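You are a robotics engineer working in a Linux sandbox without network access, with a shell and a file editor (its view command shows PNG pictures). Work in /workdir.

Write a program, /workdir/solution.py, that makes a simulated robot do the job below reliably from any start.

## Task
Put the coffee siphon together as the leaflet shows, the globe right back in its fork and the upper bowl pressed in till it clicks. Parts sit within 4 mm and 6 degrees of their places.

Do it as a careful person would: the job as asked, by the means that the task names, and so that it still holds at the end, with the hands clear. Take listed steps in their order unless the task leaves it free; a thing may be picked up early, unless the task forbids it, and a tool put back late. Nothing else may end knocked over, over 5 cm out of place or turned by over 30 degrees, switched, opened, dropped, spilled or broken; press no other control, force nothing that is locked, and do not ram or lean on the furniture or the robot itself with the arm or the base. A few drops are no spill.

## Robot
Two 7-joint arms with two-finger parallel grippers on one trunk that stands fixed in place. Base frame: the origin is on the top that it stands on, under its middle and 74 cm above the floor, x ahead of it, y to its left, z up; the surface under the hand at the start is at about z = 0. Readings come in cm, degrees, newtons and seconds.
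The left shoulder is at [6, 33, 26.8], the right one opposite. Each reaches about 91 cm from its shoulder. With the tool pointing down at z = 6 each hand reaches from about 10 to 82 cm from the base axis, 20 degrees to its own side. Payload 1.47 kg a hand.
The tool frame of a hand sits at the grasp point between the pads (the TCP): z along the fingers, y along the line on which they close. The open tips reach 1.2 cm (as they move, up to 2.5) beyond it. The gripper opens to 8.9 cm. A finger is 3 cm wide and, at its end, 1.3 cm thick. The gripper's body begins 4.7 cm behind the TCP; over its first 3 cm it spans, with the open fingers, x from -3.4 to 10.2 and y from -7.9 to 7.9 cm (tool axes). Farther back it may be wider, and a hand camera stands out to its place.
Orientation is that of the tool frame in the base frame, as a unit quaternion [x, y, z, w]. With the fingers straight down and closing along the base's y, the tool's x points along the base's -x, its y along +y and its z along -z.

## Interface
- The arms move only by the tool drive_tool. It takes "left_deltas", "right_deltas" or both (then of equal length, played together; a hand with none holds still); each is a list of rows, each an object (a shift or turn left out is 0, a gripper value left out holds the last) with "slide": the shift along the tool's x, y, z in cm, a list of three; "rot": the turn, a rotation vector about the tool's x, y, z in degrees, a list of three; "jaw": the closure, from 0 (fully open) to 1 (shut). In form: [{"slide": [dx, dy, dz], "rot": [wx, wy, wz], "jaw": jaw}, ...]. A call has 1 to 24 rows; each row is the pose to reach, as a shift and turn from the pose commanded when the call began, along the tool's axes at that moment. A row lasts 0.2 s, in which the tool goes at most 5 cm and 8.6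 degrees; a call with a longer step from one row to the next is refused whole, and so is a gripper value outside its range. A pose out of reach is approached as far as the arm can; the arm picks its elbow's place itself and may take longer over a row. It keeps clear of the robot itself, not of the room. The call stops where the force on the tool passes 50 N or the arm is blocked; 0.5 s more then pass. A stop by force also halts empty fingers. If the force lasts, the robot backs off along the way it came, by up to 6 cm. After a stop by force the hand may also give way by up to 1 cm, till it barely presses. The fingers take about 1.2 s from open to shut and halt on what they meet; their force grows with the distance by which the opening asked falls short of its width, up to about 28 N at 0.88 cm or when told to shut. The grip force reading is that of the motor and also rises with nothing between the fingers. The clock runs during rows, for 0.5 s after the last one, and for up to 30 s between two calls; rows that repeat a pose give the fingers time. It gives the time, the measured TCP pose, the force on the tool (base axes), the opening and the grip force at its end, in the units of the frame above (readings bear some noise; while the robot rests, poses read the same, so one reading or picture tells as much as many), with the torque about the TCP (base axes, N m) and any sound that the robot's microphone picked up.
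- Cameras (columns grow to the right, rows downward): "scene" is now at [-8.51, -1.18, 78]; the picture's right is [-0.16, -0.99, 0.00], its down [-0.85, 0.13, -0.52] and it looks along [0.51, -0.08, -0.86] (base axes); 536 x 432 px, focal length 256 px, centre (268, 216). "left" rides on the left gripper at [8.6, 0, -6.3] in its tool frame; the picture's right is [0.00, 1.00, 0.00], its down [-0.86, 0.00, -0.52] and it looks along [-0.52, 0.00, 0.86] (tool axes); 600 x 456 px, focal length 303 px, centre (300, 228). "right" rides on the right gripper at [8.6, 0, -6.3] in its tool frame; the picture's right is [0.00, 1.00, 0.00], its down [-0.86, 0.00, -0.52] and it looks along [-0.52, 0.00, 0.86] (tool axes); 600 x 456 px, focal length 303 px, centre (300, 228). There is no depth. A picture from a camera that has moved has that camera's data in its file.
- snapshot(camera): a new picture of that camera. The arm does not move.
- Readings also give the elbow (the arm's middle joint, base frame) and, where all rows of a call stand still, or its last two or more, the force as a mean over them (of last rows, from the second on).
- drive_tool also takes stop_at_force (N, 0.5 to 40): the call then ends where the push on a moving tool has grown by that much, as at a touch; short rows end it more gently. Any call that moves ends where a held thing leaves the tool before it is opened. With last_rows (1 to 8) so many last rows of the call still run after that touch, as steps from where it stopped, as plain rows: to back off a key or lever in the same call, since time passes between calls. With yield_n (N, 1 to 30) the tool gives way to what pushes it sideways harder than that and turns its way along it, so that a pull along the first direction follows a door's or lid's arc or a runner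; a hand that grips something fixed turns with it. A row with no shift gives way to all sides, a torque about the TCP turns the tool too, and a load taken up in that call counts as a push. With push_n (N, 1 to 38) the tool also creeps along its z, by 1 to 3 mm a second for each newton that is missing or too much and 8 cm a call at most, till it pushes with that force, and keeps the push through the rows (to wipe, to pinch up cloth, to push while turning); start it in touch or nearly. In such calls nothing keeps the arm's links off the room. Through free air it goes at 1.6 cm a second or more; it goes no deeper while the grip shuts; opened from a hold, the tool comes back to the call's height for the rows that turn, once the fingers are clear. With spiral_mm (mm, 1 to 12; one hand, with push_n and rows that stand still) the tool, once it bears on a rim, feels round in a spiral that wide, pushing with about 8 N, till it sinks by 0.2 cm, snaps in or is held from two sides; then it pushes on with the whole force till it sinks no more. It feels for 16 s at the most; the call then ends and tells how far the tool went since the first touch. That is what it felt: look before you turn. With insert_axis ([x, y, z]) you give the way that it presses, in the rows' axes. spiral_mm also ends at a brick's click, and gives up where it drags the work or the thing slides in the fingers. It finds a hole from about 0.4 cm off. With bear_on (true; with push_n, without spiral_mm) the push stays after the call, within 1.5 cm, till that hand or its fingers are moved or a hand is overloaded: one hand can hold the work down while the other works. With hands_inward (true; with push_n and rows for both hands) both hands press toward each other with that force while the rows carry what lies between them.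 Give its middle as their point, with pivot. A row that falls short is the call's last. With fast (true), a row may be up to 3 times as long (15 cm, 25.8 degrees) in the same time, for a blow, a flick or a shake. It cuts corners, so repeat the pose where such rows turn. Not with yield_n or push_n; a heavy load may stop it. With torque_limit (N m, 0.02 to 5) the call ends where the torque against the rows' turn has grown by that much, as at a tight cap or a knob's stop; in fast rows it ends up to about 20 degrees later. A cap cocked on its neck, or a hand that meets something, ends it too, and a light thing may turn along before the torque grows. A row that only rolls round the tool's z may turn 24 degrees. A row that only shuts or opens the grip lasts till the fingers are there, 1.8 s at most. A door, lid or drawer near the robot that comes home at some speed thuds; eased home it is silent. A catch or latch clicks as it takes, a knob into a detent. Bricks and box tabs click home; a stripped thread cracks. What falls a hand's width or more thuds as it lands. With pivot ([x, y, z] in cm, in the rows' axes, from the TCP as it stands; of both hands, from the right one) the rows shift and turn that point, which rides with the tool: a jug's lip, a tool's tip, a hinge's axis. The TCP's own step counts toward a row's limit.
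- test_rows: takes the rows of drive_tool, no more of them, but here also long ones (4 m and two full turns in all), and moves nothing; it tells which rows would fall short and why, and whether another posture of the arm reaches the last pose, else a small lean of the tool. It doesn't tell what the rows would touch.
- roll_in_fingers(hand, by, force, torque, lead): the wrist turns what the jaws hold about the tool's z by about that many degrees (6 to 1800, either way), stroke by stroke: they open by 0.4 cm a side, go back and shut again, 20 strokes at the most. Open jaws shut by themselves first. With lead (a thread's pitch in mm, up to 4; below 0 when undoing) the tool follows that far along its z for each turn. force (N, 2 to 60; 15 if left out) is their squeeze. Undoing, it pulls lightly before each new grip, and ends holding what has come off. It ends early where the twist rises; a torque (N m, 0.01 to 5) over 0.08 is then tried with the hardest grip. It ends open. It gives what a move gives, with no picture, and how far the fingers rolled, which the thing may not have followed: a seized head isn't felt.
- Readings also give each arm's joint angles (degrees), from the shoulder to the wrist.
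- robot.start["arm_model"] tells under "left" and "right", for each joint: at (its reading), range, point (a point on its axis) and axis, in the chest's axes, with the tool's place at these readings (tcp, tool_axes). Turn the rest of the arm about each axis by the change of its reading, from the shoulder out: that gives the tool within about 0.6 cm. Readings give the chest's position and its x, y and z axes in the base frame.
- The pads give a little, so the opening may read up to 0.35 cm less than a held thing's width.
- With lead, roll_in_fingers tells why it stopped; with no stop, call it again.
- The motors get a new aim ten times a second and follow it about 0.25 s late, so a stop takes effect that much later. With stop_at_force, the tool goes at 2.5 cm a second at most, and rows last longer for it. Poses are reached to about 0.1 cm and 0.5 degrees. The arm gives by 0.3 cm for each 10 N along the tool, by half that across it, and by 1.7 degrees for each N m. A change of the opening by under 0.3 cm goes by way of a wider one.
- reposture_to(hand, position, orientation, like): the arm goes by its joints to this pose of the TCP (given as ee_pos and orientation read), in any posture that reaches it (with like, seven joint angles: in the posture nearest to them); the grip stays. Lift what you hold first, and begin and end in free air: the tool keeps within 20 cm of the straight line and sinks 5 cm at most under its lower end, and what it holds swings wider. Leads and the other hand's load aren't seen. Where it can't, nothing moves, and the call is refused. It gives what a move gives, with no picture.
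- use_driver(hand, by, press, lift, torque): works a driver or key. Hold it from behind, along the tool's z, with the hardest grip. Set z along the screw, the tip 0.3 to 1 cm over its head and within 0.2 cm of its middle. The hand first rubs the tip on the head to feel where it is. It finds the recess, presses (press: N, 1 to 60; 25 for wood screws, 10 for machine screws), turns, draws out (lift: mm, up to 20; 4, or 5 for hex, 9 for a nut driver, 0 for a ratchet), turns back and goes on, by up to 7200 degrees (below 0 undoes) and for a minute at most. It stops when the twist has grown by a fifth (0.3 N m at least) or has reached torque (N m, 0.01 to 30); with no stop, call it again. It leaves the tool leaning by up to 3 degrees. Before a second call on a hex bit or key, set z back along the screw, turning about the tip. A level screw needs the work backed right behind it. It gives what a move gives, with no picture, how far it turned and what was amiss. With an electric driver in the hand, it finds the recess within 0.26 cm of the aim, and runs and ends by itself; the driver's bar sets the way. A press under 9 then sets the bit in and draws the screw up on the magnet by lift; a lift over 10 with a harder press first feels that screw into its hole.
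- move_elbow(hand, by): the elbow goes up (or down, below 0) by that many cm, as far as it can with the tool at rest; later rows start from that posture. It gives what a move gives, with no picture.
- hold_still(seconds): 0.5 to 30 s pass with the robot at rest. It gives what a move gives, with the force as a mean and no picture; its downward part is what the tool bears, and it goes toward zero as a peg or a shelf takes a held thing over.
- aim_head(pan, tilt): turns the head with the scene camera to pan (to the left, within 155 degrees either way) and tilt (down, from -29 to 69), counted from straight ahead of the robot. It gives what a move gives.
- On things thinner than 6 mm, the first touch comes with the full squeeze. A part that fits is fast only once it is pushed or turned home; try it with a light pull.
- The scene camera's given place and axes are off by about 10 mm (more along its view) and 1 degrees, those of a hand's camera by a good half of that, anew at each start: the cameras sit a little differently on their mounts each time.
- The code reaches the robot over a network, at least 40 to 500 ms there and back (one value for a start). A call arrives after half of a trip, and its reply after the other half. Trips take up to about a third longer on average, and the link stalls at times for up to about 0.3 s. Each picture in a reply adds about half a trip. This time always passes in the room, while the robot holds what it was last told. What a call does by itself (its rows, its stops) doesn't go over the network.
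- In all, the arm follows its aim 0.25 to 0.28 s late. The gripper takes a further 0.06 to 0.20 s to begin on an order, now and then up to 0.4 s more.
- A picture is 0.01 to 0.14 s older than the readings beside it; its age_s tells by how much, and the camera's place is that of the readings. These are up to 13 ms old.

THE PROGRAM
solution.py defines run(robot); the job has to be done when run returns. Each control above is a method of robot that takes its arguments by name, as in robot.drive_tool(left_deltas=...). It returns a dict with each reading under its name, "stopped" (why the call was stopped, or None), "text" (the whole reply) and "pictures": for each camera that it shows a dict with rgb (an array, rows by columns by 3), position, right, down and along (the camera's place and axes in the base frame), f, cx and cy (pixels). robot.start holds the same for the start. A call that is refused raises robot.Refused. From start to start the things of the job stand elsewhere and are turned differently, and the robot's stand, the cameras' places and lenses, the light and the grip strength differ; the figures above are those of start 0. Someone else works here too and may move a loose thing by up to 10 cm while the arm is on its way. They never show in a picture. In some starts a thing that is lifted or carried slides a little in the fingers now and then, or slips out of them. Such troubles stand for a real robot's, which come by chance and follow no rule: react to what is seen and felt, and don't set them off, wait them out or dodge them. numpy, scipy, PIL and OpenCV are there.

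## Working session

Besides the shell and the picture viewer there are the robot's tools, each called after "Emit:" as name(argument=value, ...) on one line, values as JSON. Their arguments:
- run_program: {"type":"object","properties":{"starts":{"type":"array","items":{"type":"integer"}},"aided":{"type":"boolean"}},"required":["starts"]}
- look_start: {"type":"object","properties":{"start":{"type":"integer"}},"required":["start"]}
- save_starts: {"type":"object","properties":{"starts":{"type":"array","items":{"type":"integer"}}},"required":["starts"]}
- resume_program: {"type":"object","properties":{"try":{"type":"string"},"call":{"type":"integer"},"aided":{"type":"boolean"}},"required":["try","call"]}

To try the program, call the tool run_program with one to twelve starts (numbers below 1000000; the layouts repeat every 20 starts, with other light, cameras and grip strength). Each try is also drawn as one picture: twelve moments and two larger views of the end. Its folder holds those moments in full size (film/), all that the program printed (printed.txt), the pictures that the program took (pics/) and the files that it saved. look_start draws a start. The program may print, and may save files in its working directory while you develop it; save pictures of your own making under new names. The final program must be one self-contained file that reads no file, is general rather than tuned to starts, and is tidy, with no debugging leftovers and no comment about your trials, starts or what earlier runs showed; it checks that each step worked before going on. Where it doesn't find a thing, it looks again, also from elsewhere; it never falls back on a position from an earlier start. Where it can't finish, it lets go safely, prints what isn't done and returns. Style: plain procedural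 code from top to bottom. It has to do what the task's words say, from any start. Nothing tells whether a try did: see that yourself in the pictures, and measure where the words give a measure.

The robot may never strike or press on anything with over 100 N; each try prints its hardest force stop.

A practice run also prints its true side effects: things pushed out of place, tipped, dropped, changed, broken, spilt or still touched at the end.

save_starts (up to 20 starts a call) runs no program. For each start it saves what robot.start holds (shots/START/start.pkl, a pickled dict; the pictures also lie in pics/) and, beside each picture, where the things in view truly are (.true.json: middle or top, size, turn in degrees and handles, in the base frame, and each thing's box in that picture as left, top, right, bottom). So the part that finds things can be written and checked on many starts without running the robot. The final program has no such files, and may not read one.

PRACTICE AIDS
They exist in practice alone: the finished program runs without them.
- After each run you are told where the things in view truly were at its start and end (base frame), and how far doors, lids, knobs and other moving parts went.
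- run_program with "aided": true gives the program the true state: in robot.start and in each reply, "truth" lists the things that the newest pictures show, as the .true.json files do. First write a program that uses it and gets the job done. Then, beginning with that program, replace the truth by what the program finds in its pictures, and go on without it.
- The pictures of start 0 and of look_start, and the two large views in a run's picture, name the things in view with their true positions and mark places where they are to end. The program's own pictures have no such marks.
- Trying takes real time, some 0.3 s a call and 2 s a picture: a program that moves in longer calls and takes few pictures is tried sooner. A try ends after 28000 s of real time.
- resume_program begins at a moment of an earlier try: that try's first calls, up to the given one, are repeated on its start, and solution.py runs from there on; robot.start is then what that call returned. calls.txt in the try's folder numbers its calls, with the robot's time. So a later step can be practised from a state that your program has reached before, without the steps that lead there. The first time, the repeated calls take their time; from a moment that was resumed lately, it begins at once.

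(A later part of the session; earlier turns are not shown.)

```bash
cd /workdir; cat src/f_plan.py src/g_look.py
```

```text
# ---------------------------------------------------------------- ways to take a part and to put it in

HOST = {"burner": "stand", "globe": "stand", "bowl": "globe", "rod": "bowl", "lid": "bowl"}
SEAT = {"burner": BASE_TOP, "globe": FORK_TOP - COLLAR_LOW, "bowl": GLOBE_TOP - BOWL_SEAT,
        "rod": BOWL_RIM - ROD_SUNK - ROD_TOP, "lid": BOWL_RIM - LID_SEAT}

# The hand's angle from the vertical as it sets the burner under the fork, with its camera underneath or on top.
UNDER_FORK = (49, -73)

# A burner that lies on its shoulder can't be turned all the way in one hold; let go at this tilt, it rocks upright.
ROCKS_UPRIGHT = 24


def grip(width, height, inset, tilt, cost=0.0, final=True):
    """A hold across a part's axis, whose point at this height lies inset from the fingertips.

    tilt: the hand's angle from the axis, above 0 with its camera underneath.
    final: whether the part can be put in with this hold, and not only be moved on the table.
    """
    pose = shift(z=height) @ turn(y=tilt) @ turn(x=180) @ shift(z=inset - tip_depth(width))
    return {"width": width, "pose": pose, "cost": cost, "final": final}


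GRIPS = {
    "burner": [grip(4.9, 2.5, 0.9, 42, 0.5), grip(4.9, 2.45, 0.85, -66)]
    + [grip(4.9, 1.9, 1.0, t, abs(t) / 30, final=False) for t in (0, -25, 25, -50, 50)]
    + [grip(4.9, 1.7, 1.0, t, 2.5, final=False) for t in (-90, -78, 78, 90)],
    "globe": [grip(4.92, 10.9, 1.0, 0)] + [grip(4.92, 11.2, 0.95, t, 5) for t in (-20, 20)]
    + [grip(4.92, 11.55, 0.9, t, 7) for t in (-85, -60, 60, 85)]
    + [grip(4.92, 10.5, 1.2, t, 6, final=False) for t in (-80, -55, 55, 80)],
    "bowl": [grip(5.84, 15.2, 1.5, t, abs(abs(t) - 80) / 40) for t in (-95, -75, -55, 55, 75, 95)]
    + [grip(5.84, 17.3, 1.2, t, 2.5) for t in (-90, -70, 70, 90)]
    + [grip(3.1, 7.5, 0.75, t, 1, final=False) for t in (-105, -90, -70, 70, 90, 105)]
    + [grip(1.16, 6.0, 0.8, t, 2.5, final=False) for t in (-90, 90)]
    + [grip(1.16, 4.5, 0.7, t, 3.5, final=False) for t in (-70, 70)],
    "rod": [grip(1.3, 11.8, 0.9, 0)] + [grip(1.3, 12.0, 0.8, t, 5) for t in (-25, 25)]
    + [grip(1.3, 12.3, 0.35, t, 6) for t in (-90, 90)],
    "lid": [grip(1.78, 2.5, 0.9, 0)] + [grip(1.78, 2.8, 0.7, t, 5) for t in (-20, 20)]
    + [grip(6.16, 1.9, 0.8, t, 7) for t in (-95, -80, 80, 95)] + [grip(6.16, 0.8, 0.7, 150, 7, final=False)],
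}


def seat(name):
    """Where a part belongs, with the x axis of the stand."""
    host = state["things"][HOST[name]]
    z = host[:3, 2]
    y = unit(np.cross(z, state["things"]["stand"][:3, 0]))
    T = host.copy()
    T[:3, :3] = np.array([np.cross(y, z), y, z]).T
    return T @ shift(z=SEAT[name])


def is_due(name):
    """Whether all parts that come before this one are in place."""
    return set(PARTS[:PARTS.index(name)]) <= set(state["done"])


def between(poses, counts):
    """A path through the poses with so many steps from each to the next."""
    out = [poses[0]]
    for a, b, n in zip(poses, poses[1:], counts):
        d = to_twist(inverse(a) @ b)
        out += [a @ from_twist(d * k / n) for k in range(1, n + 1)]
    return np.array(out)


def hold_on(T, tool):
    """The tool's pose on a part, with the part's frame spun about its axis as in the grips."""
    hold = inverse(T) @ tool
    return turn(z=-np.degrees(np.arctan2(hold[0, 1], -hold[1, 1]))) @ hold


def way_in(name, hold, spin):
    """Four poses of a part on its way to where it is let go. hold is the tool's pose on the part."""
    T, spun = seat(name), turn(z=spin)
    if name == "burner":
        tilt = np.degrees(np.arctan2(-hold[0, 2], -hold[2, 2]))
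        side, angle = np.sign(tilt), np.clip(UNDER_FORK[int(tilt < 0)] - tilt, -14, 14)
        lean = shift(2.3 * np.sign(angle)) @ turn(y=angle) @ shift(-2.3 * np.sign(angle))
        return np.array([T @ spun @ shift(side * x, 0, z) @ lean for x, z in ((6, 5), (4, 0.9), (0, 0.9), (0, 0))])
    if name == "globe":
        return np.array([T @ shift(x, 0, z) @ spun for x, z in ((8, 4), (7.5, 0.35), (-0.07, 0.35), (-0.07, 0))])
    fingers_on_rim = ROD_SUNK + ROD_TOP - apply(hold, finger_balls(1.3)[:, :3])[:, 2].min()
    heights = {"bowl": (13, 11, 2.5, 0), "rod": (15.5, 14, 6, fingers_on_rim + 0.35), "lid": (6, 3, 1.2, 0)}[name]
    return np.array([T @ shift(z=z) @ spun for z in heights])


def way_out(name, tool, far):
    """Where the open hand draws back to from a part that it has put in."""
    if name == "burner":
        return shift(*(-far * unit(tool[:3, 2] * [1, 1, 0]) + UP)) @ tool
    return shift(z=0.5) @ tool @ shift(z=-far)


def squeeze_cost(gap):
    return 2.5 * np.maximum(1.2 - gap, 0) ** 2 + 0.2 * np.maximum(3 - gap, 0)


def ways_to_put(name, hold, width, spins=None):
    """Tool paths that put a part in and leave it, as (cost, path, spin)."""
    things, found = surroundings(name), []
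    strangers = surroundings(*PARTS[:PARTS.index(name) + 1], "stand")
    balls, load = hand_balls(width + 0.8), thing_balls(name)
    for spin in spins or np.arange(0, 360, 7.5 if name == "burner" else 15):
        poses = way_in(name, hold, spin) @ hold
        for first, far in ((poses[0], 7), (shift(z=2) @ poses[1], 4.5)):
            path = between([first, *poses[1:], way_out(name, poses[-1], far)], (2, 4, 1, 3))
            palm = world_gap(moved(path, PALM), things).min()
            if palm < 0.35 or world_gap(moved(path, balls), things).min() < 0.03:
                continue
            gap = min(palm, world_gap(moved(path[:8] @ inverse(hold), load), strangers).min())
            if gap > 0.35:
                found.append((squeeze_cost(gap) + (7 - far) / 2, path, spin))
                break
    return found


def ways_to_push():
    """Tool paths on which shut fingertips come up to the globe's collar from before the fork, as (cost, path)."""
    globe, fingers, found = state["things"]["globe"], finger_balls(0), []
    tips = fingers[(fingers[:, 3] == 0) & (fingers[:, 2] > tip_depth(0) - 1.2), :3]
    for bearing, tilt, roll in product(range(-120, 121, 30), (30, 45, 65, 90), range(0, 360, 90)):
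        tool = turn(z=bearing) @ turn(y=tilt) @ turn(x=180) @ turn(z=roll)
        points = apply(tool, tips)
        lead = points[points[:, 0] < points[:, 0].min() + 0.15].mean(0)
        for z in (-0.9, -0.4, 0.5):
            touch = globe @ shift(*[COLLAR_RADIUS, 0, GLOBE_TOP + z] - lead) @ tool
            near = shift(*globe[:3, 0]) @ touch
            path = np.array([near @ shift(z=-6), near @ shift(z=-3), near, touch])
            gap = min(world_gap(moved(path, hand_balls(0)), surroundings("globe")).min(),
                      world_gap(moved(path[:3], hand_balls(0)), {"globe": globe}).min())
            if gap > 0.3 and world_gap(moved(touch[None], fingers), {"globe": globe})[0] < 0.3:
                found.append((squeeze_cost(gap) + squeeze_cost(world_gap(moved(path, PALM), surroundings()).min() - 0.7)
                              + abs(bearing) / 45, path))
                break
    return found


def own_side_first(hand, ways):
    """The ways, with more cost on those in which the wrist crosses over into the other arm's view."""
    side = 1 if hand == "left" else -1
    return [(cost + 2 * max(side * path[7][1, 2], 0), path, spin) for cost, path, spin in ways]


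def natural_tilts(name):
    """The tilts at which a part can be set down: its usual one, and the one at which it may lie now."""
    tilt = angle_between(state["things"][name][:3, 2], UP)
    if name == "burner" and tilt > 110:
        return [ROCKS_UPRIGHT]
    return [t for t in TILTS[name] if t == TILTS[name][0] or abs(t - tilt) < 18]


def settled(name, T):
    """The pose in which a part that is let go on the table comes to rest."""
    tilt = min(TILTS[name], key=lambda t: abs(t - angle_between(T[:3, 2], UP)))
    return shift(*centre_of(name, T)[:2]) @ turn(z=np.degrees(np.arctan2(T[1, 2], T[0, 2]))) @ resting(name, tilt)


def free_spots(name, tilts, count):
    """Poses at these tilts in which a part stands on free table, the roomiest and nearest first."""
    rests, near = [resting(name, tilt) for tilt in tilts], state["things"][name][:2, 3]
    sides_in = -ConvexHull(state["table"]).equations
    grid = np.mgrid[6:80:3, -54:55:3].reshape(2, -1).T
    grid = grid[(grid @ sides_in[:, :2].T + sides_in[:, 2]).min(1) > 2]
    poses = np.array([shift(x, y) @ turn(z=a) @ pose for pose in rests for x, y in grid
                      for a in (range(0, 360, 30) if pose[2, 2] < 0.999 else [0])])
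    points = apply(poses, thing_balls(name)[::5, :3])
    inside = (points[..., :2] @ sides_in[:, :2].T + sides_in[:, 2]).min((1, 2))
    posts = np.array([MAST[0], column_balls("left")[0], column_balls("right")[0]])
    from_posts = np.linalg.norm(points[:, :, None, :2] - posts[:, :2], axis=-1).min((1, 2)) - 10
    gap = distance(surroundings(name, "unseen"), points.reshape(-1, 3), 9).reshape(len(poses), -1).min(1)
    room = np.min([gap, from_posts, 3 * inside + 4, 0 * gap + 9], 0)
    worth = room + 4 * (poses[:, 2, 2] > 0.99) - np.linalg.norm(poses[:, :2, 3] - near, axis=1) / 20
    spots = []
    for pose in poses[[i for i in np.argsort(-worth) if room[i] > 1]]:
        if all(np.linalg.norm(pose[:3, 3] - s[:3, 3]) + angle_between(pose[:3, 2], s[:3, 2]) / 10 > 8 for s in spots):
            spots.append(pose)
            if len(spots) == count:
                break
    return spots


def ways_to_set_down(name, hold, width, spots):
    """Tool paths that set a part down at one of the spots and leave it, as (cost, path, spot)."""
    things, found, balls = surroundings(name, "unseen"), [], hand_balls(width + 1.0)
    for k, spot in enumerate(spots):
        tools = np.array([spot @ turn(z=spin) @ hold for spin in range(0, 360, 15)])
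        for tool in tools[(tools[:, 2, 2] < 0.12) & (abs(tools[:, 2, 1]) < 0.3)]:
            path = between([shift(z=9) @ tool, tool, shift(z=1) @ tool @ shift(z=-7)], (3, 2))
            if world_gap(moved(path, balls), things).min() > 0.15:
                found.append((squeeze_cost(world_gap(moved(path, PALM), things).min()) + 0.4 * k + 4 * abs(tool[2, 1]),
                              path, spot))
    return found


def ways_clear(name, T, tool, balls):
    """The shortest ways by which a hand gets a part that it holds clear of the others, as (cost, poses)."""
    things, load, found = surroundings(name), thing_balls(name), []
    at_first = np.minimum(distance(things, apply(T, load[:, :3])) - 0.15, 0.4)
    floor = -3.0 if at_first.min() < -0.6 and T[2, 2] > 0.8 else np.minimum(at_first, 0.4)
    ahead = T[:3, 2] if T[2, 2] < 0.9 else state["things"]["stand"][:3, 0]
    height = 14 if name in ("bowl", "rod") and T[2, 3] > 7.5 else 8
    for far in (0, 2, 4, 6, 8, 11, 14):
        for a in np.arctan2(ahead[1], ahead[0]) + np.arange(8 if far else 1) * np.pi / 4:
            x, y = far * np.cos(a), far * np.sin(a)
            moves = between([np.eye(4), shift(z=0.5), shift(x, y, 0.5), shift(x, y, height)], (1, 6, 6))
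            gaps = distance(things, apply(moves @ T, load[:, :3]).reshape(-1, 3)).reshape(len(moves), -1)
            if (gaps >= floor).all() and world_gap(moved(moves @ tool, balls), things).min() > 0.15:
                found.append((0.3 * far + squeeze_cost(gaps[8:].min()) / 3 * bool(far), moves[[1, 7, 13]] @ tool))
        if found:
            break
    return found


def ways_to_take(name, T, hold):
    """Tool paths that take a thing and lift it, as (cost, path, opening on the way there)."""
    things, found = surroundings(name), []
    shut = hand_balls(hold["width"])
    tools = np.array([T @ turn(z=spin) @ hold["pose"] for spin in range(0, 360, 15)])
    tools = tools[tools[:, 2, 2] < (0.1 if T[2, 3] > 10 else -0.2)]
    for tool in tools[world_gap(moved(tools, shut), things) > 0.2] if len(tools) else []:
        best = None
        for extra, before in [(e, b) for e in (2.6, 1.2) for b in (tool @ shift(z=-7), shift(z=7) @ tool)]:
            width = min(hold["width"] + extra, OPEN)
            balls = moved(between([before, tool], [5]), hand_balls(width))
            gap = world_gap(balls, things).min()
            cost = squeeze_cost(gap) + (2.6 - extra) * 0.7
            if gap > 0.2 and (not best or cost < best[0] - 0.05) and world_gap(balls[:-1], {name: T}).min() > 0.2:
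                best = cost, before, width
        roll = abs(np.degrees(np.arcsin(tool[2, 1])))
        for cost, poses in ways_clear(name, T, tool, shut) if best else []:
            found.append((best[0] + cost + roll / 15 + hold["cost"],
                          between([best[1], tool, *poses], (2, 1, 3, 2)), best[2]))
    return found


def best_postures(hand, ways, things, tries=8):
    """The ways that the arm can follow, as (cost, way, postures), the best first."""
    if not ways:
        return []
    ranked = rank_postures(hand, np.array([way[1] for way in ways]), things, joints(hand), tries)
    return sorted([(cost + ways[i][0], ways[i], q) for cost, i, q in ranked], key=lambda entry: entry[0])


def plans_to_take(name, T, spots=None):
    """Ways to take a part so that the same hand can put it in, or set it down at one of the spots.

    Each is (cost, hand, hold, way, postures), and the best comes first.
    """
    plans = []
    for hold in sorted(GRIPS[name], key=lambda hold: hold["cost"]):
        if (spots is None and not hold["final"]) or (plans and plans[0][0] < hold["cost"] + 2):
            continue
        takes = ways_to_take(name, T, hold)
        if not takes:
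            continue
        if spots is None:
            onward = ways_to_put(name, hold["pose"], hold["width"])
        else:
            onward = ways_to_set_down(name, hold["pose"], hold["width"], spots)
        for hand in HANDS:
            ends = best_postures(hand, onward, surroundings(name))
            if ends:
                spare = ends[min(3, len(ends) - 1)][0] + 2 / len(ends)
                plans += [(cost + spare, hand, hold, way, q)
                          for cost, way, q in best_postures(hand, takes, surroundings())[:3]]
        plans.sort(key=lambda plan: plan[0])
    return plans


# ---------------------------------------------------------------- looking

# For the left hand, and mirrored for the right: the point aimed at, the camera's lean, bearing and roll.
OVERVIEWS = (((50, 0), 15, 135, 90), ((42, 20), 12, 60, 180), ((22, 0), 20, 45, 260))
SEARCH_ORDER = FIXTURES + ("burner", "lid", "globe", "bowl", "rod")
CLOSE_REACHES = (8, 6, 4, 3, 2, 2)

# The space that is kept clear of while things are being looked for; this pose lowers it to the height of a part.
ONLY_PARTS_UNSEEN = shift(z=-15)

# How far aside a part may seem to sit. The globe can be pushed back; the others are centred by their seats.
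ASIDE = {"burner": 0.45, "globe": 1.0, "bowl": 0.55, "rod": 0.5, "lid": 0.45}


def look(camera):
    pause()
    check_hold()
    return as_picture(camera, call("snapshot", camera=camera)["pictures"][camera])


def look_round(hand, marks, count, seen_from, distances=(24, 32, 42), leans=(45, 60, 72)):
    """Pictures by one hand's camera from different sides, on which the marks show.

    seen_from: the directions of earlier pictures, to which those of the new ones are added.
    """
    point, pictures = marks.mean(0), []
    balls = np.r_[MAST, arm_balls(*chain(other(hand), joints(other(hand))))[0], column_balls("left"),
                  column_balls("right"), moved(tool_pose(other(hand)), PALM[PALM[:, 3] > 0])]
    poses = np.concatenate([view_poses(point, d, leans, range(0, 360, 20), range(0, 360, 45)) for d in distances])
    poses = poses.reshape(-1, 8, 4, 4)
    ways = (poses[:, 0] @ CAMERA)[:, :3, 3] - point
    shown = in_sight(np.repeat(point + ways, len(marks), 0), np.tile(marks, (len(ways), 1)),
                     surroundings("unseen"), balls, 3.3).reshape(len(ways), -1).mean(1)
    for _ in range(count):
        sameness = np.max([0 * shown] + [(unit(ways[:, :2]) @ unit(way[:2])) ** 2 for way in seen_from[-2:]], 0)
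        order = np.argsort(0.4 * sameness + np.linalg.norm(ways, axis=1) / 100 - shown)
        if not any(go_to_one_of(hand, poses[group].reshape(-1, 4, 4))
                   for group in np.split(order, [6, 12, 20, 30, 42, 58, 80, 110])):
            break
        pictures.append(look(hand))
        seen_from.append(pictures[-1]["pose"][:3, 3] - point)
    return pictures


def axis_marks(T, low, high):
    return apply(T, np.linspace(low, high, 5)[:, None] * UP)


def look_closely(marks, count, distances=(24, 32, 42)):
    """Pictures of the marks from different sides, by the nearer hand and, if need be, by the other one."""
    pictures, seen_from = [], []
    for hand in sorted(HANDS, key=lambda hand: np.linalg.norm(column_balls(hand)[0, :2] - marks[0, :2])):
        if len(pictures) < count:
            pictures += look_round(hand, marks, count - len(pictures), seen_from, distances)
            park(hand)
    return pictures


def seat_marks(name):
    return axis_marks(seat(name), 0, SHAPES[name]["box"][1][2])


def creep():
    """How far the globe hangs out from the back of its fork."""
    return (inverse(state["things"]["stand"]) @ state["things"]["globe"])[0, 3]


def follow_globe(pictures):
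    """Measure where the globe hangs in its fork, and let the parts that are in place go along."""
    loose = {"stand": (state["things"]["stand"], np.array([0.3, 0.3, 0.1, FIRM, FIRM, 1])),
             "globe": (state["things"]["globe"], np.array([0.4, 0.4, 0.1, FIRM, FIRM, FIRM]))}
    things, support = fit(pictures, surroundings("unseen"), loose, CLOSE_REACHES)
    if all(share > ENOUGH[name] and sought > 50 for name, (share, sought) in support.items()):
        state["things"]["stand"] = things["stand"]
        aside = shift(*(inverse(things["stand"]) @ things["globe"])[:2, 3])
        for name in sorted(state["done"], key=PARTS.index):
            state["things"][name] = seat(name) @ aside if name == "globe" else seat(name)


def in_place(pictures, name):
    """Measure a part that has been put in. Tells whether it sits in its place; None if it doesn't show."""
    place = seat(name)
    things, support = fit(pictures, {**surroundings("unseen"), name: place}, {name: adrift(name, place, 0.5, 4)},
                          CLOSE_REACHES)
    share, sought = support[name]
    if sought < 20:
        return None
    off = centre_of(name, things[name]) - centre_of(name, place)
    good = bool(share > 0.75 * ENOUGH[name] and np.hypot(*off[:2]) < ASIDE[name] and abs(off[2]) < 0.38
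                and angle_between(things[name][:3, 2], UP) < 5)
    if good:
        state["things"][name] = shift(*off[:2] * (name == "globe")) @ place
    return good


def check_done(pictures):
    """A part no longer counts as done where the pictures, and then a closer look, show it out of its place."""
    for name in sorted(state["done"], key=PARTS.index):
        if in_place(pictures, name) is False and in_place(look_closely(seat_marks(name), 3), name) is False:
            print(f"The {name} is out of its place.")
            state["done"].remove(name)
            state["doubted"].add(name)


def overview(swing):
    """Pictures of the whole table from the head and from both hands, whose bearings are swung by so much."""
    call("aim_head", pan=0, tilt=62)
    pictures = [look("scene")]
    for hand, side in zip(HANDS, (1, -1)):
        pictures.append(look(hand))
        for (x, y), lean, bearing, roll in OVERVIEWS:
            rolls = [90 + side * (roll + d) for d in (-20, 0, 20)]
            if go_to_one_of(hand, view_poses((x, side * y, 0), 54 + 12 * ("bowl" in state["done"]),
                                             [lean + abs(swing) / 6], [side * (bearing + swing)], rolls)):
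                pictures.append(look(hand))
        if state["done"]:
            pictures += look_round(hand, axis_marks(state["things"]["stand"], 4, 8 * len(state["done"])), 1,
                                   [p["pose"][:3, 3] - state["things"]["stand"][:3, 3] for p in pictures[-5:-4]],
                                   distances=(42, 50), leans=(40, 50))
        park(hand)
    return pictures


def examine(pictures, name, last):
    """Look closely where a part seems to be, or was last, and find it there whichever way round it is."""
    places = [state["things"][name]] if name in state["things"] else \
        [T for _, T in guesses(pictures, name, 12) if not clashes(name, T)][:2] + last
    for T in places:
        close = look_closely(centre_of(name, T)[None], 3)
        if len(close) > 1 and recognise(close, name, [T] + any_way_round(close, name, centre_of(name, T))):
            if (is_due(name) and np.linalg.norm((state["things"][name] - seat(name))[:3, 3]) < 1
                    and (name != "bowl" or clicked()) and in_place(close, name)):
                state["done"].append(name)
            return


def survey():
    """Find every thing anew, and learn the cameras' errors the first time."""
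    cameras, pictures = () if state["table"] else tuple(CAMERA_SLACK), []
    for swing in (0, 60):
        state["things"]["unseen"] = np.eye(4)
        pictures += overview(swing + state["troubles"] * 25 % 50 - 10 * bool(state["troubles"]))
        for name in FIXTURES:
            if not (name in state["things"] and recognise(pictures, name, [state["things"][name]])):
                find(pictures, name, [], cameras if name != "leaflet" else ())
        if "stand" not in state["things"]:
            continue
        if "leaflet" in state["things"]:
            state["things"]["unseen"] = ONLY_PARTS_UNSEEN
        check_done(pictures)
        loose = [name for name in SEARCH_ORDER if name in PARTS and name not in state["done"]]
        last = {name: [state["things"][name]] if name in state["things"] else [] for name in loose}
        for name in loose:
            if last[name] and (name in state["doubted"] or not recognise(pictures, name, last[name])):
                state["things"].pop(name, None)
                state["doubted"].add(name)
        for name in loose:
            if name in state["doubted"] and is_due(name):
                last[name].append(seat(name))
            if name not in state["things"]:
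                find(pictures, name, last[name])
        for name in loose:
            if name in state["doubted"] or (swing and name not in state["things"]):
                examine(pictures, name, last[name][:1])
        state["doubted"] -= set(state["things"])
        if all(name in state["things"] for name in SEARCH_ORDER):
            break
    if "stand" not in state["things"]:
        raise Trouble("the stand is nowhere to be seen")
    del state["things"]["unseen"]
    if cameras:
        loose = {name: on_table(name, T) for name, T in surroundings("leaflet").items()}
        state["things"] = fit(pictures, state["things"], loose, (5, 4, 3, 2, 2), cameras)[0]
        feet = [apply(T, thing_balls(name)[:, :3]) for name, T in state["things"].items()]
        feet = np.concatenate(feet + [column_balls(hand)[:, :3] for hand in HANDS] + [[[0, 0, 0]]])
        state["table"] = feet[feet[:, 2] < 1, :2].tolist()
```

```bash
cd /workdir; cat src/h_steps.py; cat dev/dbg.py dev/load.py build.sh dev/ed.py
```

```text
# ---------------------------------------------------------------- the steps

AWKWARD = 11
MOST_TROUBLES = 12
FIRM_PRESS, MOST_PRESS = 5, 18
CREPT = 0.16

# How much lower the rod goes from where the fingers are just over the bowl's rim: only their pads fit in.
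PADS_IN_BOWL = 1.1

# The heights, on a part, between which it meets its host.
JOINT = {"burner": (0, 4), "globe": (6, 11), "bowl": (-2, 12), "rod": (-3, 10), "lid": (-3, 3)}


def confirm(picture, name):
    """Bring the poses of a part and of those round it up to date from a close picture."""
    near = [n for n in PARTS if n in state["things"] and n not in state["done"]
            and np.linalg.norm(centre_of(n, state["things"][n]) - centre_of(name, state["things"][name])) < 18]
    loose = {n: on_table(n, state["things"][n], 0.6) for n in near}
    things, support = fit([picture], state["things"], loose, CLOSE_REACHES)
    for n, (share, sought) in support.items():
        if share < (0.8 * ENOUGH[n] if n == name else 0.2) and sought > (15 if n == name else 80):
            state["doubted"].add(n)
            raise Trouble(f"the {n} is not where it was")
        if share > ENOUGH[n] and sought > (15 if n == name else 60):
            state["things"][n] = things[n]


def take(name, plans):
    """Take a part by the first of the plans to whose start there is a free route, and lift it."""
    k = travel([(cost, hand, way[1][0], q[0], way[2]) for cost, hand, _, way, q in plans], surroundings())
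    if k is None:
        raise Trouble(f"there is no way to take the {name}")
    _, hand, hold, (_, path, width), _ = plans[k]
    state["doubted"].add(name)
    on_part = inverse(state["things"][name]) @ path
    for k in (1, 2):
        confirm(look(hand), name)
        path = state["things"][name] @ on_part
        if world_gap(moved(path[:3], hand_balls(width)), surroundings(name)).min() < 0.05:
            raise Trouble(f"there is no room for the fingers at the {name}")
        if glide(hand, path[k], stop_at_force=6):
            raise Trouble(f"the hand met something on its way to the {name}")
    set_opening(hand, 0)
    if abs(opening(hand) - hold["width"]) > 0.45:
        set_opening(hand, width)
        raise Trouble(f"the fingers did not close on the {name} as they should")
    state["taken from"] = state["things"][name]
    state["held"] = hand, name, hold_on(state["things"][name], tool_pose(hand))
    if glide(hand, *path[3:], stop_at_force=10):
        glide(hand, path[2], stop_at_force=4)
        let_go(path[0])
        raise Trouble(f"the {name} did not come clear")


def let_go(away):
    """Open the fingers a little and draw the hand back to a pose."""
    hand, state["held"] = state["held"][0], None
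    set_opening(hand, opening(hand) + 0.9)
    if glide(hand, away, stop_at_force=5):
        raise Trouble("the hand met something as it drew back")


def bring(ways):
    """Carry the held part to the start of the best of the ways. Returns that way and its postures."""
    hand, name, _ = state["held"]
    ranked = best_postures(hand, ways, surroundings(name))
    k = travel([(cost, hand, way[1][0], q[0], None) for cost, way, q in ranked], surroundings(name))
    if k is None:
        raise Trouble(f"there is no way to carry the {name} on")
    return ranked[k][1:]


def set_down(spots):
    """Set the held part down at one of the spots and leave it."""
    hand, name, hold = state["held"]
    (_, path, _), _ = bring(ways_to_set_down(name, hold, opening(hand), spots))
    if not glide(hand, shift(z=1) @ path[3], stop_at_force=4):
        glide(hand, shift(z=-1.5) @ path[3], step=0.25, stop_at_force=3)
    let_go(tool_pose(hand) @ inverse(path[3]) @ path[-1])
    park(hand)


def effort(name, mover, T):
    """The cost of putting a part in, were the mover at this pose, or gone."""
    things = state["things"]
    state["things"] = surroundings(mover) if T is None else {**things, mover: T}
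    plans = plans_to_take(name, state["things"][name])
    state["things"] = things
    return plans[0][0] if plans else np.inf


def move_aside(mover, name, limit):
    """Move a part to a free spot, if the named part can then be put in for less than the limit."""
    T, spots = state["things"][mover], []
    if mover != name and effort(name, mover, None) >= limit:
        return False
    for spot in free_spots(mover, natural_tilts(mover), 5):
        there = settled(mover, spot)
        if effort(name, mover, there) < limit and (mover == name or effort(mover, mover, there) < AWKWARD):
            spots.append(spot)
            plans = plans_to_take(mover, T, spots)
            if plans:
                take(mover, plans)
                set_down(spots)
                state["things"][mover] = settled(mover, state["things"][mover])
                return True
    return False


def measure(pictures, first):
    """Measure how the held part sits in the fingers, and where its host is. Tells whether it showed."""
    hand, name, _ = state["held"]
    tool, host, T = tool_pose(hand), HOST[name], state["things"][HOST[name]]
    play = np.array([0.4, 0.08, 0.4, 0.3, 3, 0.3]) if first else np.array([0.12, 0.04, 0.12, 0.1, 0.7, 0.1])
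    sway = {"stand": (0.3, 0.3, 0.1, FIRM, FIRM, 1), "globe": (0.3, 0.3, 0.15, FIRM, FIRM, FIRM),
            "bowl": (0.2, 0.2, 0.15, 1, 1, FIRM)}[host]
    slides = [(0, 0, 0)] + [(x, z, a) for a in (0, -12, 12, -25, 25) for x, z in ((0, 0.6), (0.7, 0), (-0.7, 0))]
    best = None
    for x, z, angle in slides if first else slides[:1]:
        start = tool @ shift(x, 0, z) @ turn(y=angle) @ inverse(state["held"][2])
        loose = {name: (tool, play * (2 if best else 1)),
                 host: (T @ shift(z=BOWL_SEAT * (host == "bowl")), np.array(sway) * (1 if first else 0.4))}
        things, support = fit(pictures, {**state["things"], name: start}, loose, CLOSE_REACHES)
        if not best or support[name][0] > best[1][name][0] + 0.03:
            best = things, support
        if best[1][name][0] > ENOUGH[name] + 0.12:
            break
    things, support = best
    if first and support[host][0] < 0.85 * ENOUGH[host]:
        raise Trouble(f"the {host} is not where it was")
    if support[name][0] < 0.9 * ENOUGH[name] and (first or support[name][1] > 30):
        return False
    state["held"] = hand, name, hold_on(things[name], tool)
    state["things"].update(things)
    return True


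def height_over(goal):
    return state["things"][state["held"][1]][2, 3] - goal[2, 3]


def press_home(hand):
    """Press the held bowl down in small steps till it has clicked and sits firm, and ease off."""
    for _ in range(15):
        push = state["reading"][hand + "_force"][2]
        if push > (FIRM_PRESS if clicked() else MOST_PRESS) or glide(hand, shift(z=-0.12) @ state["aim"][hand]):
            break
    glide(hand, shift(z=tool_pose(hand)[2, 3] - state["aim"][hand][2, 3]) @ state["aim"][hand], step=0.3)
    return clicked()


def insert(spin):
    """Guide the held part from before its host to its place. Tells whether it got there."""
    hand, name, hold = state["held"]
    poses, state["sounds"] = way_in(name, hold, spin), []
    home_in(hand, poses[1] @ hold, stop_at_force=4)
    glide(hand, state["aim"][hand] @ inverse(tool_pose(hand)) @ poses[2] @ hold, step=0.6, stop_at_force=3)
    if np.linalg.norm((state["things"][name] - poses[2])[:3, 3]) > 0.35:
        return False
    if not measure([look(hand), look(other(hand))], first=False):
        return False
    hold = state["held"][2]
    poses = way_in(name, hold, spin)
    home_in(hand, poses[2] @ hold, stop_at_force=3)
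    beyond = shift(z=-PADS_IN_BOWL if name == "rod" else -0.4)
    glide(hand, beyond @ state["aim"][hand] @ inverse(tool_pose(hand)) @ poses[3] @ hold, step=0.2, stop_at_force=3)
    if name == "bowl":
        return height_over(poses[3]) < 1.2 and press_home(hand)
    return height_over(poses[3]) < 0.33


def put_in(name):
    """Put the held part in its place, watched by the other hand, and check it after letting go."""
    hand, seen_from = state["held"][0], []
    for _ in range(4):
        hold = state["held"][2]
        (_, path, spin), postures = bring(own_side_first(hand, ways_to_put(name, hold, opening(hand))))
        state["booked"] = {hand: postures[[4, 7, 10]]}
        if glide(hand, path[2], stop_at_force=4):
            glide(hand, path[0])
        marks = np.r_[axis_marks(state["things"][name], *JOINT[name]),
                      axis_marks(seat(name), *JOINT[name])[:3 if name in PARTS[2:] else 5] if name != "rod" else
                      axis_marks(seat(name), 4, 13)]
        pictures = [look(hand)] + look_round(other(hand), marks, 2, seen_from)
        state["booked"] = {}
        if measure(pictures, first=True):
            ways = ways_to_put(name, state["held"][2], opening(hand), [spin])
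            if best_postures(hand, ways, surroundings(name), 1):
                path = ways[0][1]
                if insert(spin):
                    break
            back = shift(*(tool_pose(hand) - path[7])[:2, 3] * (name in PARTS[2:])) @ path
            glide(hand, shift(z=max(back[6, 2, 3] - tool_pose(hand)[2, 3], 0)) @ tool_pose(hand), back[2], back[0],
                  stop_at_force=10)
        park(other(hand))
    else:
        raise Trouble(f"the {name} does not go in")
    let_go(tool_pose(hand) @ inverse(path[7]) @ path[-1])
    pictures = [look(hand), look(other(hand))]
    if "globe" in state["done"]:
        follow_globe(pictures)
    if not in_place(pictures, name):
        pictures += look_round(other(hand), seat_marks(name), 2, seen_from)
        if not in_place(pictures, name):
            raise Trouble(f"the {name} does not sit in its place")
    state["done"].append(name)
    state["doubted"].discard(name)
    park(other(hand))
    park(hand)


def push_back():
    """Where the globe has crept forward in its fork, push it right back with shut fingertips."""
    for _ in range(2):
        if "globe" not in state["done"] or creep() < CREPT:
            return
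        ways = ways_to_push()
        plans = sorted(((cost, hand, way[1], q) for hand in HANDS
                        for cost, way, q in best_postures(hand, ways, surroundings(), 4)[:4]), key=lambda plan: plan[0])
        k = travel([(cost, hand, path[0], q[0], 0) for cost, hand, path, q in plans], surroundings())
        if k is None:
            return
        _, hand, path, _ = plans[k]
        if not glide(hand, path[2], stop_at_force=3):
            glide(hand, shift(*-(creep() + 0.4) * seat("globe")[:3, 0]) @ path[3], step=0.1, stop_at_force=2)
        glide(hand, path[2], path[0], stop_at_force=8)
        park(hand)
        follow_globe(look_closely(axis_marks(seat("globe"), 7, 11), 2))


def install(name):
    """Get a part from where it is to its place; if need be, it or a neighbour is moved aside first."""
    if name not in state["things"]:
        raise Trouble(f"the {name} is nowhere to be seen")
    plans = plans_to_take(name, state["things"][name])
    if not plans or plans[0][0] > AWKWARD:
        places = np.array([state["things"][name][:3, 3], seat(name)[:3, 3]])
        later = sorted((n for n in PARTS[PARTS.index(name) + 1:] if n in state["things"]),
                       key=lambda n: distance({n: state["things"][n]}, places, 99).min())
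        if any(move_aside(mover, name, plans[0][0] - 3 if plans else np.inf) for mover in (name, *later)):
            plans = plans_to_take(name, state["things"][name])
    take(name, plans)
    put_in(name)


def clear_hands():
    """Set down what is held, and take both hands out of the way."""
    state["booked"] = {}
    for hand in HANDS:
        withdraw(hand)
    if state["held"]:
        hand, name, hold = state["held"]
        hanging = angle_between(hold[:3, 2], -UP)
        park(other(hand))
        set_down([state["taken from"]] * (name == "rod") + free_spots(name, natural_tilts(name), 10)
                 + free_spots(name, [hanging / 4], 4) + free_spots(name, [hanging], 4))
    state["things"]["unseen"] = np.eye(4)
    for hand in HANDS:
        park(hand)


def give_up():
    """Leave everything at rest, with the hands empty."""
    for _ in range(3):
        try:
            return clear_hands()
        except Trouble as trouble:
            print(f"Trouble: {trouble}.")


def assemble():
    """Put in every part that is not in place yet, and make sure at the end that all of them still are."""
    push_back()
    for name in PARTS:
        if name not in state["done"]:
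            install(name)
            push_back()
    check_done(look_closely(axis_marks(state["things"]["stand"], 3, 30), 2, (42, 50)))
    if len(state["done"]) < len(PARTS):
        raise Trouble("a part has left its place")


def run(robot):
    start = robot.start
    state.update(robot=robot, reading=start,
                 arms={hand: arm_model(start["arm_model"][hand], np.array(start["chest position"])) for hand in HANDS},
                 errors={camera: np.zeros(6) for camera in CAMERA_SLACK}, things={}, table=[], done=[], doubted=set(),
                 held=None, booked={}, sounds=[], plans=0, troubles=0)
    state["aim"] = {hand: tool_pose(hand) for hand in HANDS}
    while state["troubles"] < MOST_TROUBLES:
        try:
            clear_hands()
            survey()
            assemble()
            break
        except Trouble as trouble:
            print(f"Trouble: {trouble}.")
            state["troubles"] += 1
    else:
        give_up()
    if len(state["done"]) < len(PARTS):
        print("Not in place: " + ", ".join(name for name in PARTS if name not in state["done"]) + ".")
    elif creep() > 2 * CREPT:
        print("The globe is not right back in its fork.")
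    else:
        print("The siphon is put together.")


# ======== DEV ONLY
import pickle,time,builtins
np.set_printoptions(precision=2,suppress=True,linewidth=200,legacy='1.25')
NAMES={'siphon stand':'stand','spirit burner':'burner','glass globe':'globe','filter rod':'rod','siphon lid':'lid','upper bowl':'bowl','leaflet':'leaflet','wooden bowl rest':'rest'}
TRUTH={};N=[0];LAST=[0];LOG=[];T0=time.time();VERB=[0]
def P(*a):
    with open('log.txt','a') as f: builtins.print(f"[{N[0]} t{state['reading']['time_s']:.0f} p{len(LOG)}]",*a,file=f)
def print(*a):
    P('##',*a); builtins.print(N[0],*a)
    if 'Trouble' in a[0]: save(f't{N[0]}')
def rd(h):
    r=state['reading']; return f"w{r[h+'_gripper_width']} g{r[h+'_grip_force']} F{r[h+'_force']} M{r[h+'_moment']} z{r[h+'_ee_pos'][2]}"
def txt(r): return [l for l in r['text'].split('\n') if l and not l.startswith(('left_','right_','chest','head','time','left joints','right joints','stopped'))]
_call=call
def call(control,**a):
    try: r=_call(control,**a)
    except Trouble as e:
        h=a.get('hand')
        if h:
            q=np.linspace(joints(h),a['like'],15); T=chain(h,q)[0][:,:3,3]; u=unit(T[-1]-T[0])
            P('REFUSED',h,joints(h).round(),np.round(a['like']),f'sink {min(T[0,2],T[-1,2])-T[:,2].min():.1f} dev {np.linalg.norm(np.cross(T-T[0],u),axis=1).max():.1f} self {arm_gap(h,q,{}).min():.1f}',T[0],T[-1],str(e)[25:120])
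        raise
    finally: pass
    N[0]+=1; LAST[0]=r
    for t in r.get('truth') or []: TRUTH[NAMES.get(t['name'],t['name'])]=t
    if control=='reposture_to' and (abs(joints(a['hand'])-a['like']).max()>60 or np.linalg.norm(np.diff(chain(a['hand'],[joints(a['hand']),a['like']])[1][:,3],axis=0))>4): P('POSTURE off',a['hand'],joints(a['hand']).round(),np.round(a['like']))
    h=a.get('hand') or ('left' if 'left_deltas' in a else 'right')
    if control in('drive_tool','reposture_to','hold_still') and (r.get('stopped') or txt(r) or VERB[0]): P('   ',control,h,rd(h),str(r.get('stopped'))[:90],txt(r))
    return r
_look=look
def look(c):
    p=_look(c); q=dict(p); q['image']=None; q['rgb']=cv2.imencode('.png',LAST[0]['pictures'][c]['rgb'])[1]
    LOG.append(dict(pic=q,things=dict(state['things']),truth=dict(TRUTH),held=state['held'],errors=dict(state['errors']),done=list(state['done']),reading={k:v for k,v in state['reading'].items() if k not in('pictures','text')})); return p
def tr(n,T=None):
    if n not in TRUTH or (T is None and n not in state['things']): return ''
    t=TRUTH[n]; T=state['things'][n] if T is None else T
    return f"err{centre_of(n,T)-np.array(t['centre'])} tilt {angle_between(T[:3,2],UP):.1f}/{t['tilt']}"
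SUP=[None]
_fit=fit
def fit(*a,**k):
    r=_fit(*a,**k); SUP[0]=r; return r
def sup(): return ' '.join(f'{n}:{s:.2f}/{c:.0f}' for n,(s,c) in SUP[0][1].items())
def wrap(name,before=None,after=None):
    f=globals()[name]
    def g(*a,**k):
        b=before(*a,**k) if before else None
        try: r=f(*a,**k)
        except Trouble as e:
            if name in('confirm','measure'): P('  ',name,'raised',sup())
            raise
        if after: after(r,b,*a,**k)
        return r
    globals()[name]=g
def tilt_of(p): return np.degrees(np.arctan2(-p[0,2],-p[2,2]))
def save(tag): pickle.dump({k:v for k,v in state.items() if k!='robot'},open(f'state_{tag}.pkl','wb'))
wrap('survey',None,lambda r,b:P('survey',state['done'],' '.join(f"{n}{centre_of(n,T).round(1)}@{angle_between(T[:3,2],UP):.0f}" for n,T in state['things'].items()),f'real {time.time()-T0:.0f}'))
wrap('install',lambda n:(P('INSTALL',n,f'real {time.time()-T0:.0f}'),save(N[0])))
wrap('take',lambda n,pl:pl and P(' take',n,pl[0][1],f"cost {pl[0][0]:.1f} tilt {tilt_of(pl[0][2]['pose']):.0f} w {pl[0][3][2]:.1f}"),lambda r,b,n,pl:P('  lifted',rd(state['held'][0])))
wrap('confirm',lambda p,n:state['things'][n],lambda r,b,p,n:P('  confirm',sup(),centre_of(n,state['things'][n])-centre_of(n,b),tr(n)))
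wrap('bring',None,lambda r,b,w:P('  brought',f'{r[0][0]:.1f}',r[0][2] if np.isscalar(r[0][2]) else r[0][2][:3,3],rd(state['held'][0])))
wrap('measure',lambda p,first:(state['held'][2],state['things'][HOST[state['held'][1]]]),lambda r,b,p,first:P('  measure',r,len(p),sup(),'slid',to_twist(state['held'][2]@inverse(b[0]))[[0,1,2,4]] if 0 else to_twist(inverse(b[0])@state['held'][2])[[0,1,2,4]],'host',(state['things'][HOST[state['held'][1]]]-b[1])[:3,3],tr(state['held'][1])))
wrap('insert',None,lambda r,b,spin:P('  insert',r,rd(state['held'][0]),'off',to_twist(inverse(way_in(state['held'][1],state['held'][2],spin)[3])@state['things'][state['held'][1]])[:5]))
wrap('in_place',None,lambda r,b,p,n:P('  in_place',n,r,len(p),sup(),centre_of(n,SUP[0][0][n])-centre_of(n,seat(n)),f"{angle_between(SUP[0][0][n][:3,2],UP):.1f}",tr(n,SUP[0][0][n])))
wrap('follow_globe',None,lambda r,b,p:P('  follow_globe',len(p),sup(),f'creep {creep():.2f}'))
wrap('ways_to_push',None,lambda r,b:P(' PUSH',len(r),f'creep {creep():.2f}'))
wrap('press_home',lambda h:VERB.__setitem__(0,1),lambda r,b,h:VERB.__setitem__(0,0))
wrap('move_aside',None,lambda r,b,*a:P(' aside',a,r))
wrap('recognise',None,lambda r,b,p,n,c,*a:(not r or state['troubles']) and c and P('  recognise',n,r,len(c),sup()))
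wrap('examine',None,lambda r,b,p,n,l:P('  examined',n,n in state['things'] and centre_of(n,state['things'][n]),sup(),tr(n),TRUTH.get(n,{}).get('centre')))
DROPS={}
_take=take
def take(n,pl):
    _take(n,pl)
    if DROPS.get(n):
        DROPS[n]-=1; h=state['held'][0]; rng=np.random.default_rng(N[0]+int(state['reading']['time_s']*100)); T=tool_pose(h); w=opening(h)
        for _ in range(200):
            v=np.r_[rng.uniform(-3,3,2),rng.uniform(-.3,1.5)]; r=rng.uniform(-4.5,4.5,3)
            poses=np.array([shift(*v*k)@T@turn(*r*k) for k in range(1,6)])
            q,ok=follow(h,joints(h)[None],poses[None])
            if ok[0] and world_gap(moved(poses,carried_balls(h,w+1.5)),surroundings(n)).min()>2 and arm_gap(h,q[0],surroundings(n)).min()>1.5: break
        else: poses=np.array([T]*5)
        rows=[dict(slide=d[:3].tolist(),rot=d[3:].tolist()) for d in [to_twist(inverse(T)@p) for p in poses]]; rows[1]['jaw']=float(np.clip(1-(w+1.5)/OPEN,0,1))
        r=call('drive_tool',**{h+'_deltas':rows}); state['aim'][h]=tool_pose(h) if r['stopped'] else poses[-1]
        call('drive_tool',**{h+'_deltas':[dict(jaw=rows[1]['jaw'])]}); pause(1); set_opening(h,0); P('DROPPED',n,tool_pose(h)[:3,3]); check_hold()
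_run=run
def run(robot):
    try:
        if RESUME:
            state.update(pickle.load(open(RESUME,'rb')),robot=robot,reading=robot.start,sounds=[]); N[0]=int(RESUME.split('_')[-1][:-4].lstrip('t')); state['troubles']=0; state.setdefault('doubted',set())
            while state['troubles']<MOST_TROUBLES:
                try:
                    if state['troubles'] or '_t' in RESUME.split('/')[-1] : clear_hands(); survey()
                    assemble()
                    break
                except Trouble as e: print(f'Trouble: {e}'); state['troubles']+=1
                except ZeroDivisionError: break
        else: _run(robot)
    finally:
        pickle.dump(LOG,open('log.pkl','wb')); P(f'real {time.time()-T0:.0f}')
_install=install
def install(n):
    _install(n); (n==UNTIL) and 1/0
RESUME=None;UNTIL=None
MOST_TROUBLES=6
import sys,glob,pickle,json,time
sys.path.insert(0,'/workdir/dev')
for _f in sorted(glob.glob('/workdir/src/[a-z]_*.py')): exec(compile(open(_f).read(),_f,'exec'))
np.set_printoptions(precision=2, suppress=True, linewidth=170)
def start_of(s): return pickle.load(open(f'/workdir/shots/{s}/start.pkl','rb'))
def truth_of(s):
    T={}
    for c in ['scene','left','right']:
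        for t in json.load(open(f'/workdir/shots/{s%20}/pics/000_{c}.true.json'))['things']: T[t['name']]=t
    return T
exec(open('/workdir/dev/truth.py').read())
from mont import mont
def load_data(d):
    D=pickle.load(open(d+'/data.pkl','rb')); st=D['start']
    state.clear(); state.update(arms={h:arm_model(st['arm_model'][h],np.array(st['chest position'])) for h in HANDS},booked={},held=None,done=[],reading=st,plans=0,errors={c:np.zeros(6) for c in ('scene','left','right')})
    pics=[]
    for l in D['log']:
        state['reading']=l['reading']; p=as_picture(l['cam'],l['pic']); p['tag']=l['tag']; p['rgb']=l['pic']['rgb']; p['reading']=l['reading']; pics.append(p)
    return D,pics
def overlay(p,things,names=None,z=2,crop=None,gain=1.4):
    im=cv2.resize(np.clip(p['rgb'][...,::-1]*float(gain),0,255).astype('uint8'),None,fx=z,fy=z,interpolation=cv2.INTER_CUBIC); allp=[]
    for n in names or things:
        i=contours([p],n,things)[0]; px=project(p,apply(things[n],SHAPES[n]['edges'][i,0]))[0]
        for u,v in (px+.5)*z-.5: cv2.circle(im,(int(round(u)),int(round(v))),1 if z>2 else 0,(0,0,255) if z>2 else (0,255,255),-1)
    if crop:
        c=(project(p,np.array([crop[0]]))[0][0]*z).astype(int); h=crop[1]
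        im=cv2.copyMakeBorder(im,h,h,h,h,cv2.BORDER_CONSTANT); c=np.clip(c,0,[600*z,456*z]); im=im[c[1]:c[1]+2*h,c[0]:c[0]+2*h]
    return im

def load_log(d):
    L=pickle.load(open(d+'/log.pkl','rb'))
    for l in L: l['pic']['rgb']=cv2.imdecode(l['pic']['rgb'],1); l['pic']['image']=cv2.GaussianBlur(l['pic']['rgb'].astype('float32'),(0,0),.6)
    state['errors']=dict(L[-1]['errors']); return L

def load_state(f): state.clear(); state.update(pickle.load(open(f,'rb'))); state.setdefault('sounds',[])
def at(l): state.update(things=dict(l['things']),held=l['held'],errors=dict(l['errors']),done=list(l['done']),reading=l['reading']); state['aim']={h:tool_pose(h) for h in HANDS}
#!/bin/bash
cd /workdir; cat src/[a-z]_*.py > solution.py
[ "$1" = dbg ] && cat dev/dbg.py >> solution.py
[ -n "$2" ] && echo "RESUME='$2'" >> solution.py
[ -n "$3" ] && echo "UNTIL='$3'" >> solution.py
python3 -c "exec(open('/workdir/solution.py').read())" && wc -l solution.py
def sub(p,a,b):
    p='/workdir/'+p; s=open(p).read(); assert s.count(a)==1,(p,s.count(a),a); open(p,'w').write(s.replace(a,b))
def block(p,a,b,new):
    p='/workdir/'+p; s=open(p).read(); i=s.index(a); j=s.index(b,i+1) if b else len(s); open(p,'w').write(s[:i]+new+s[j:])
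```

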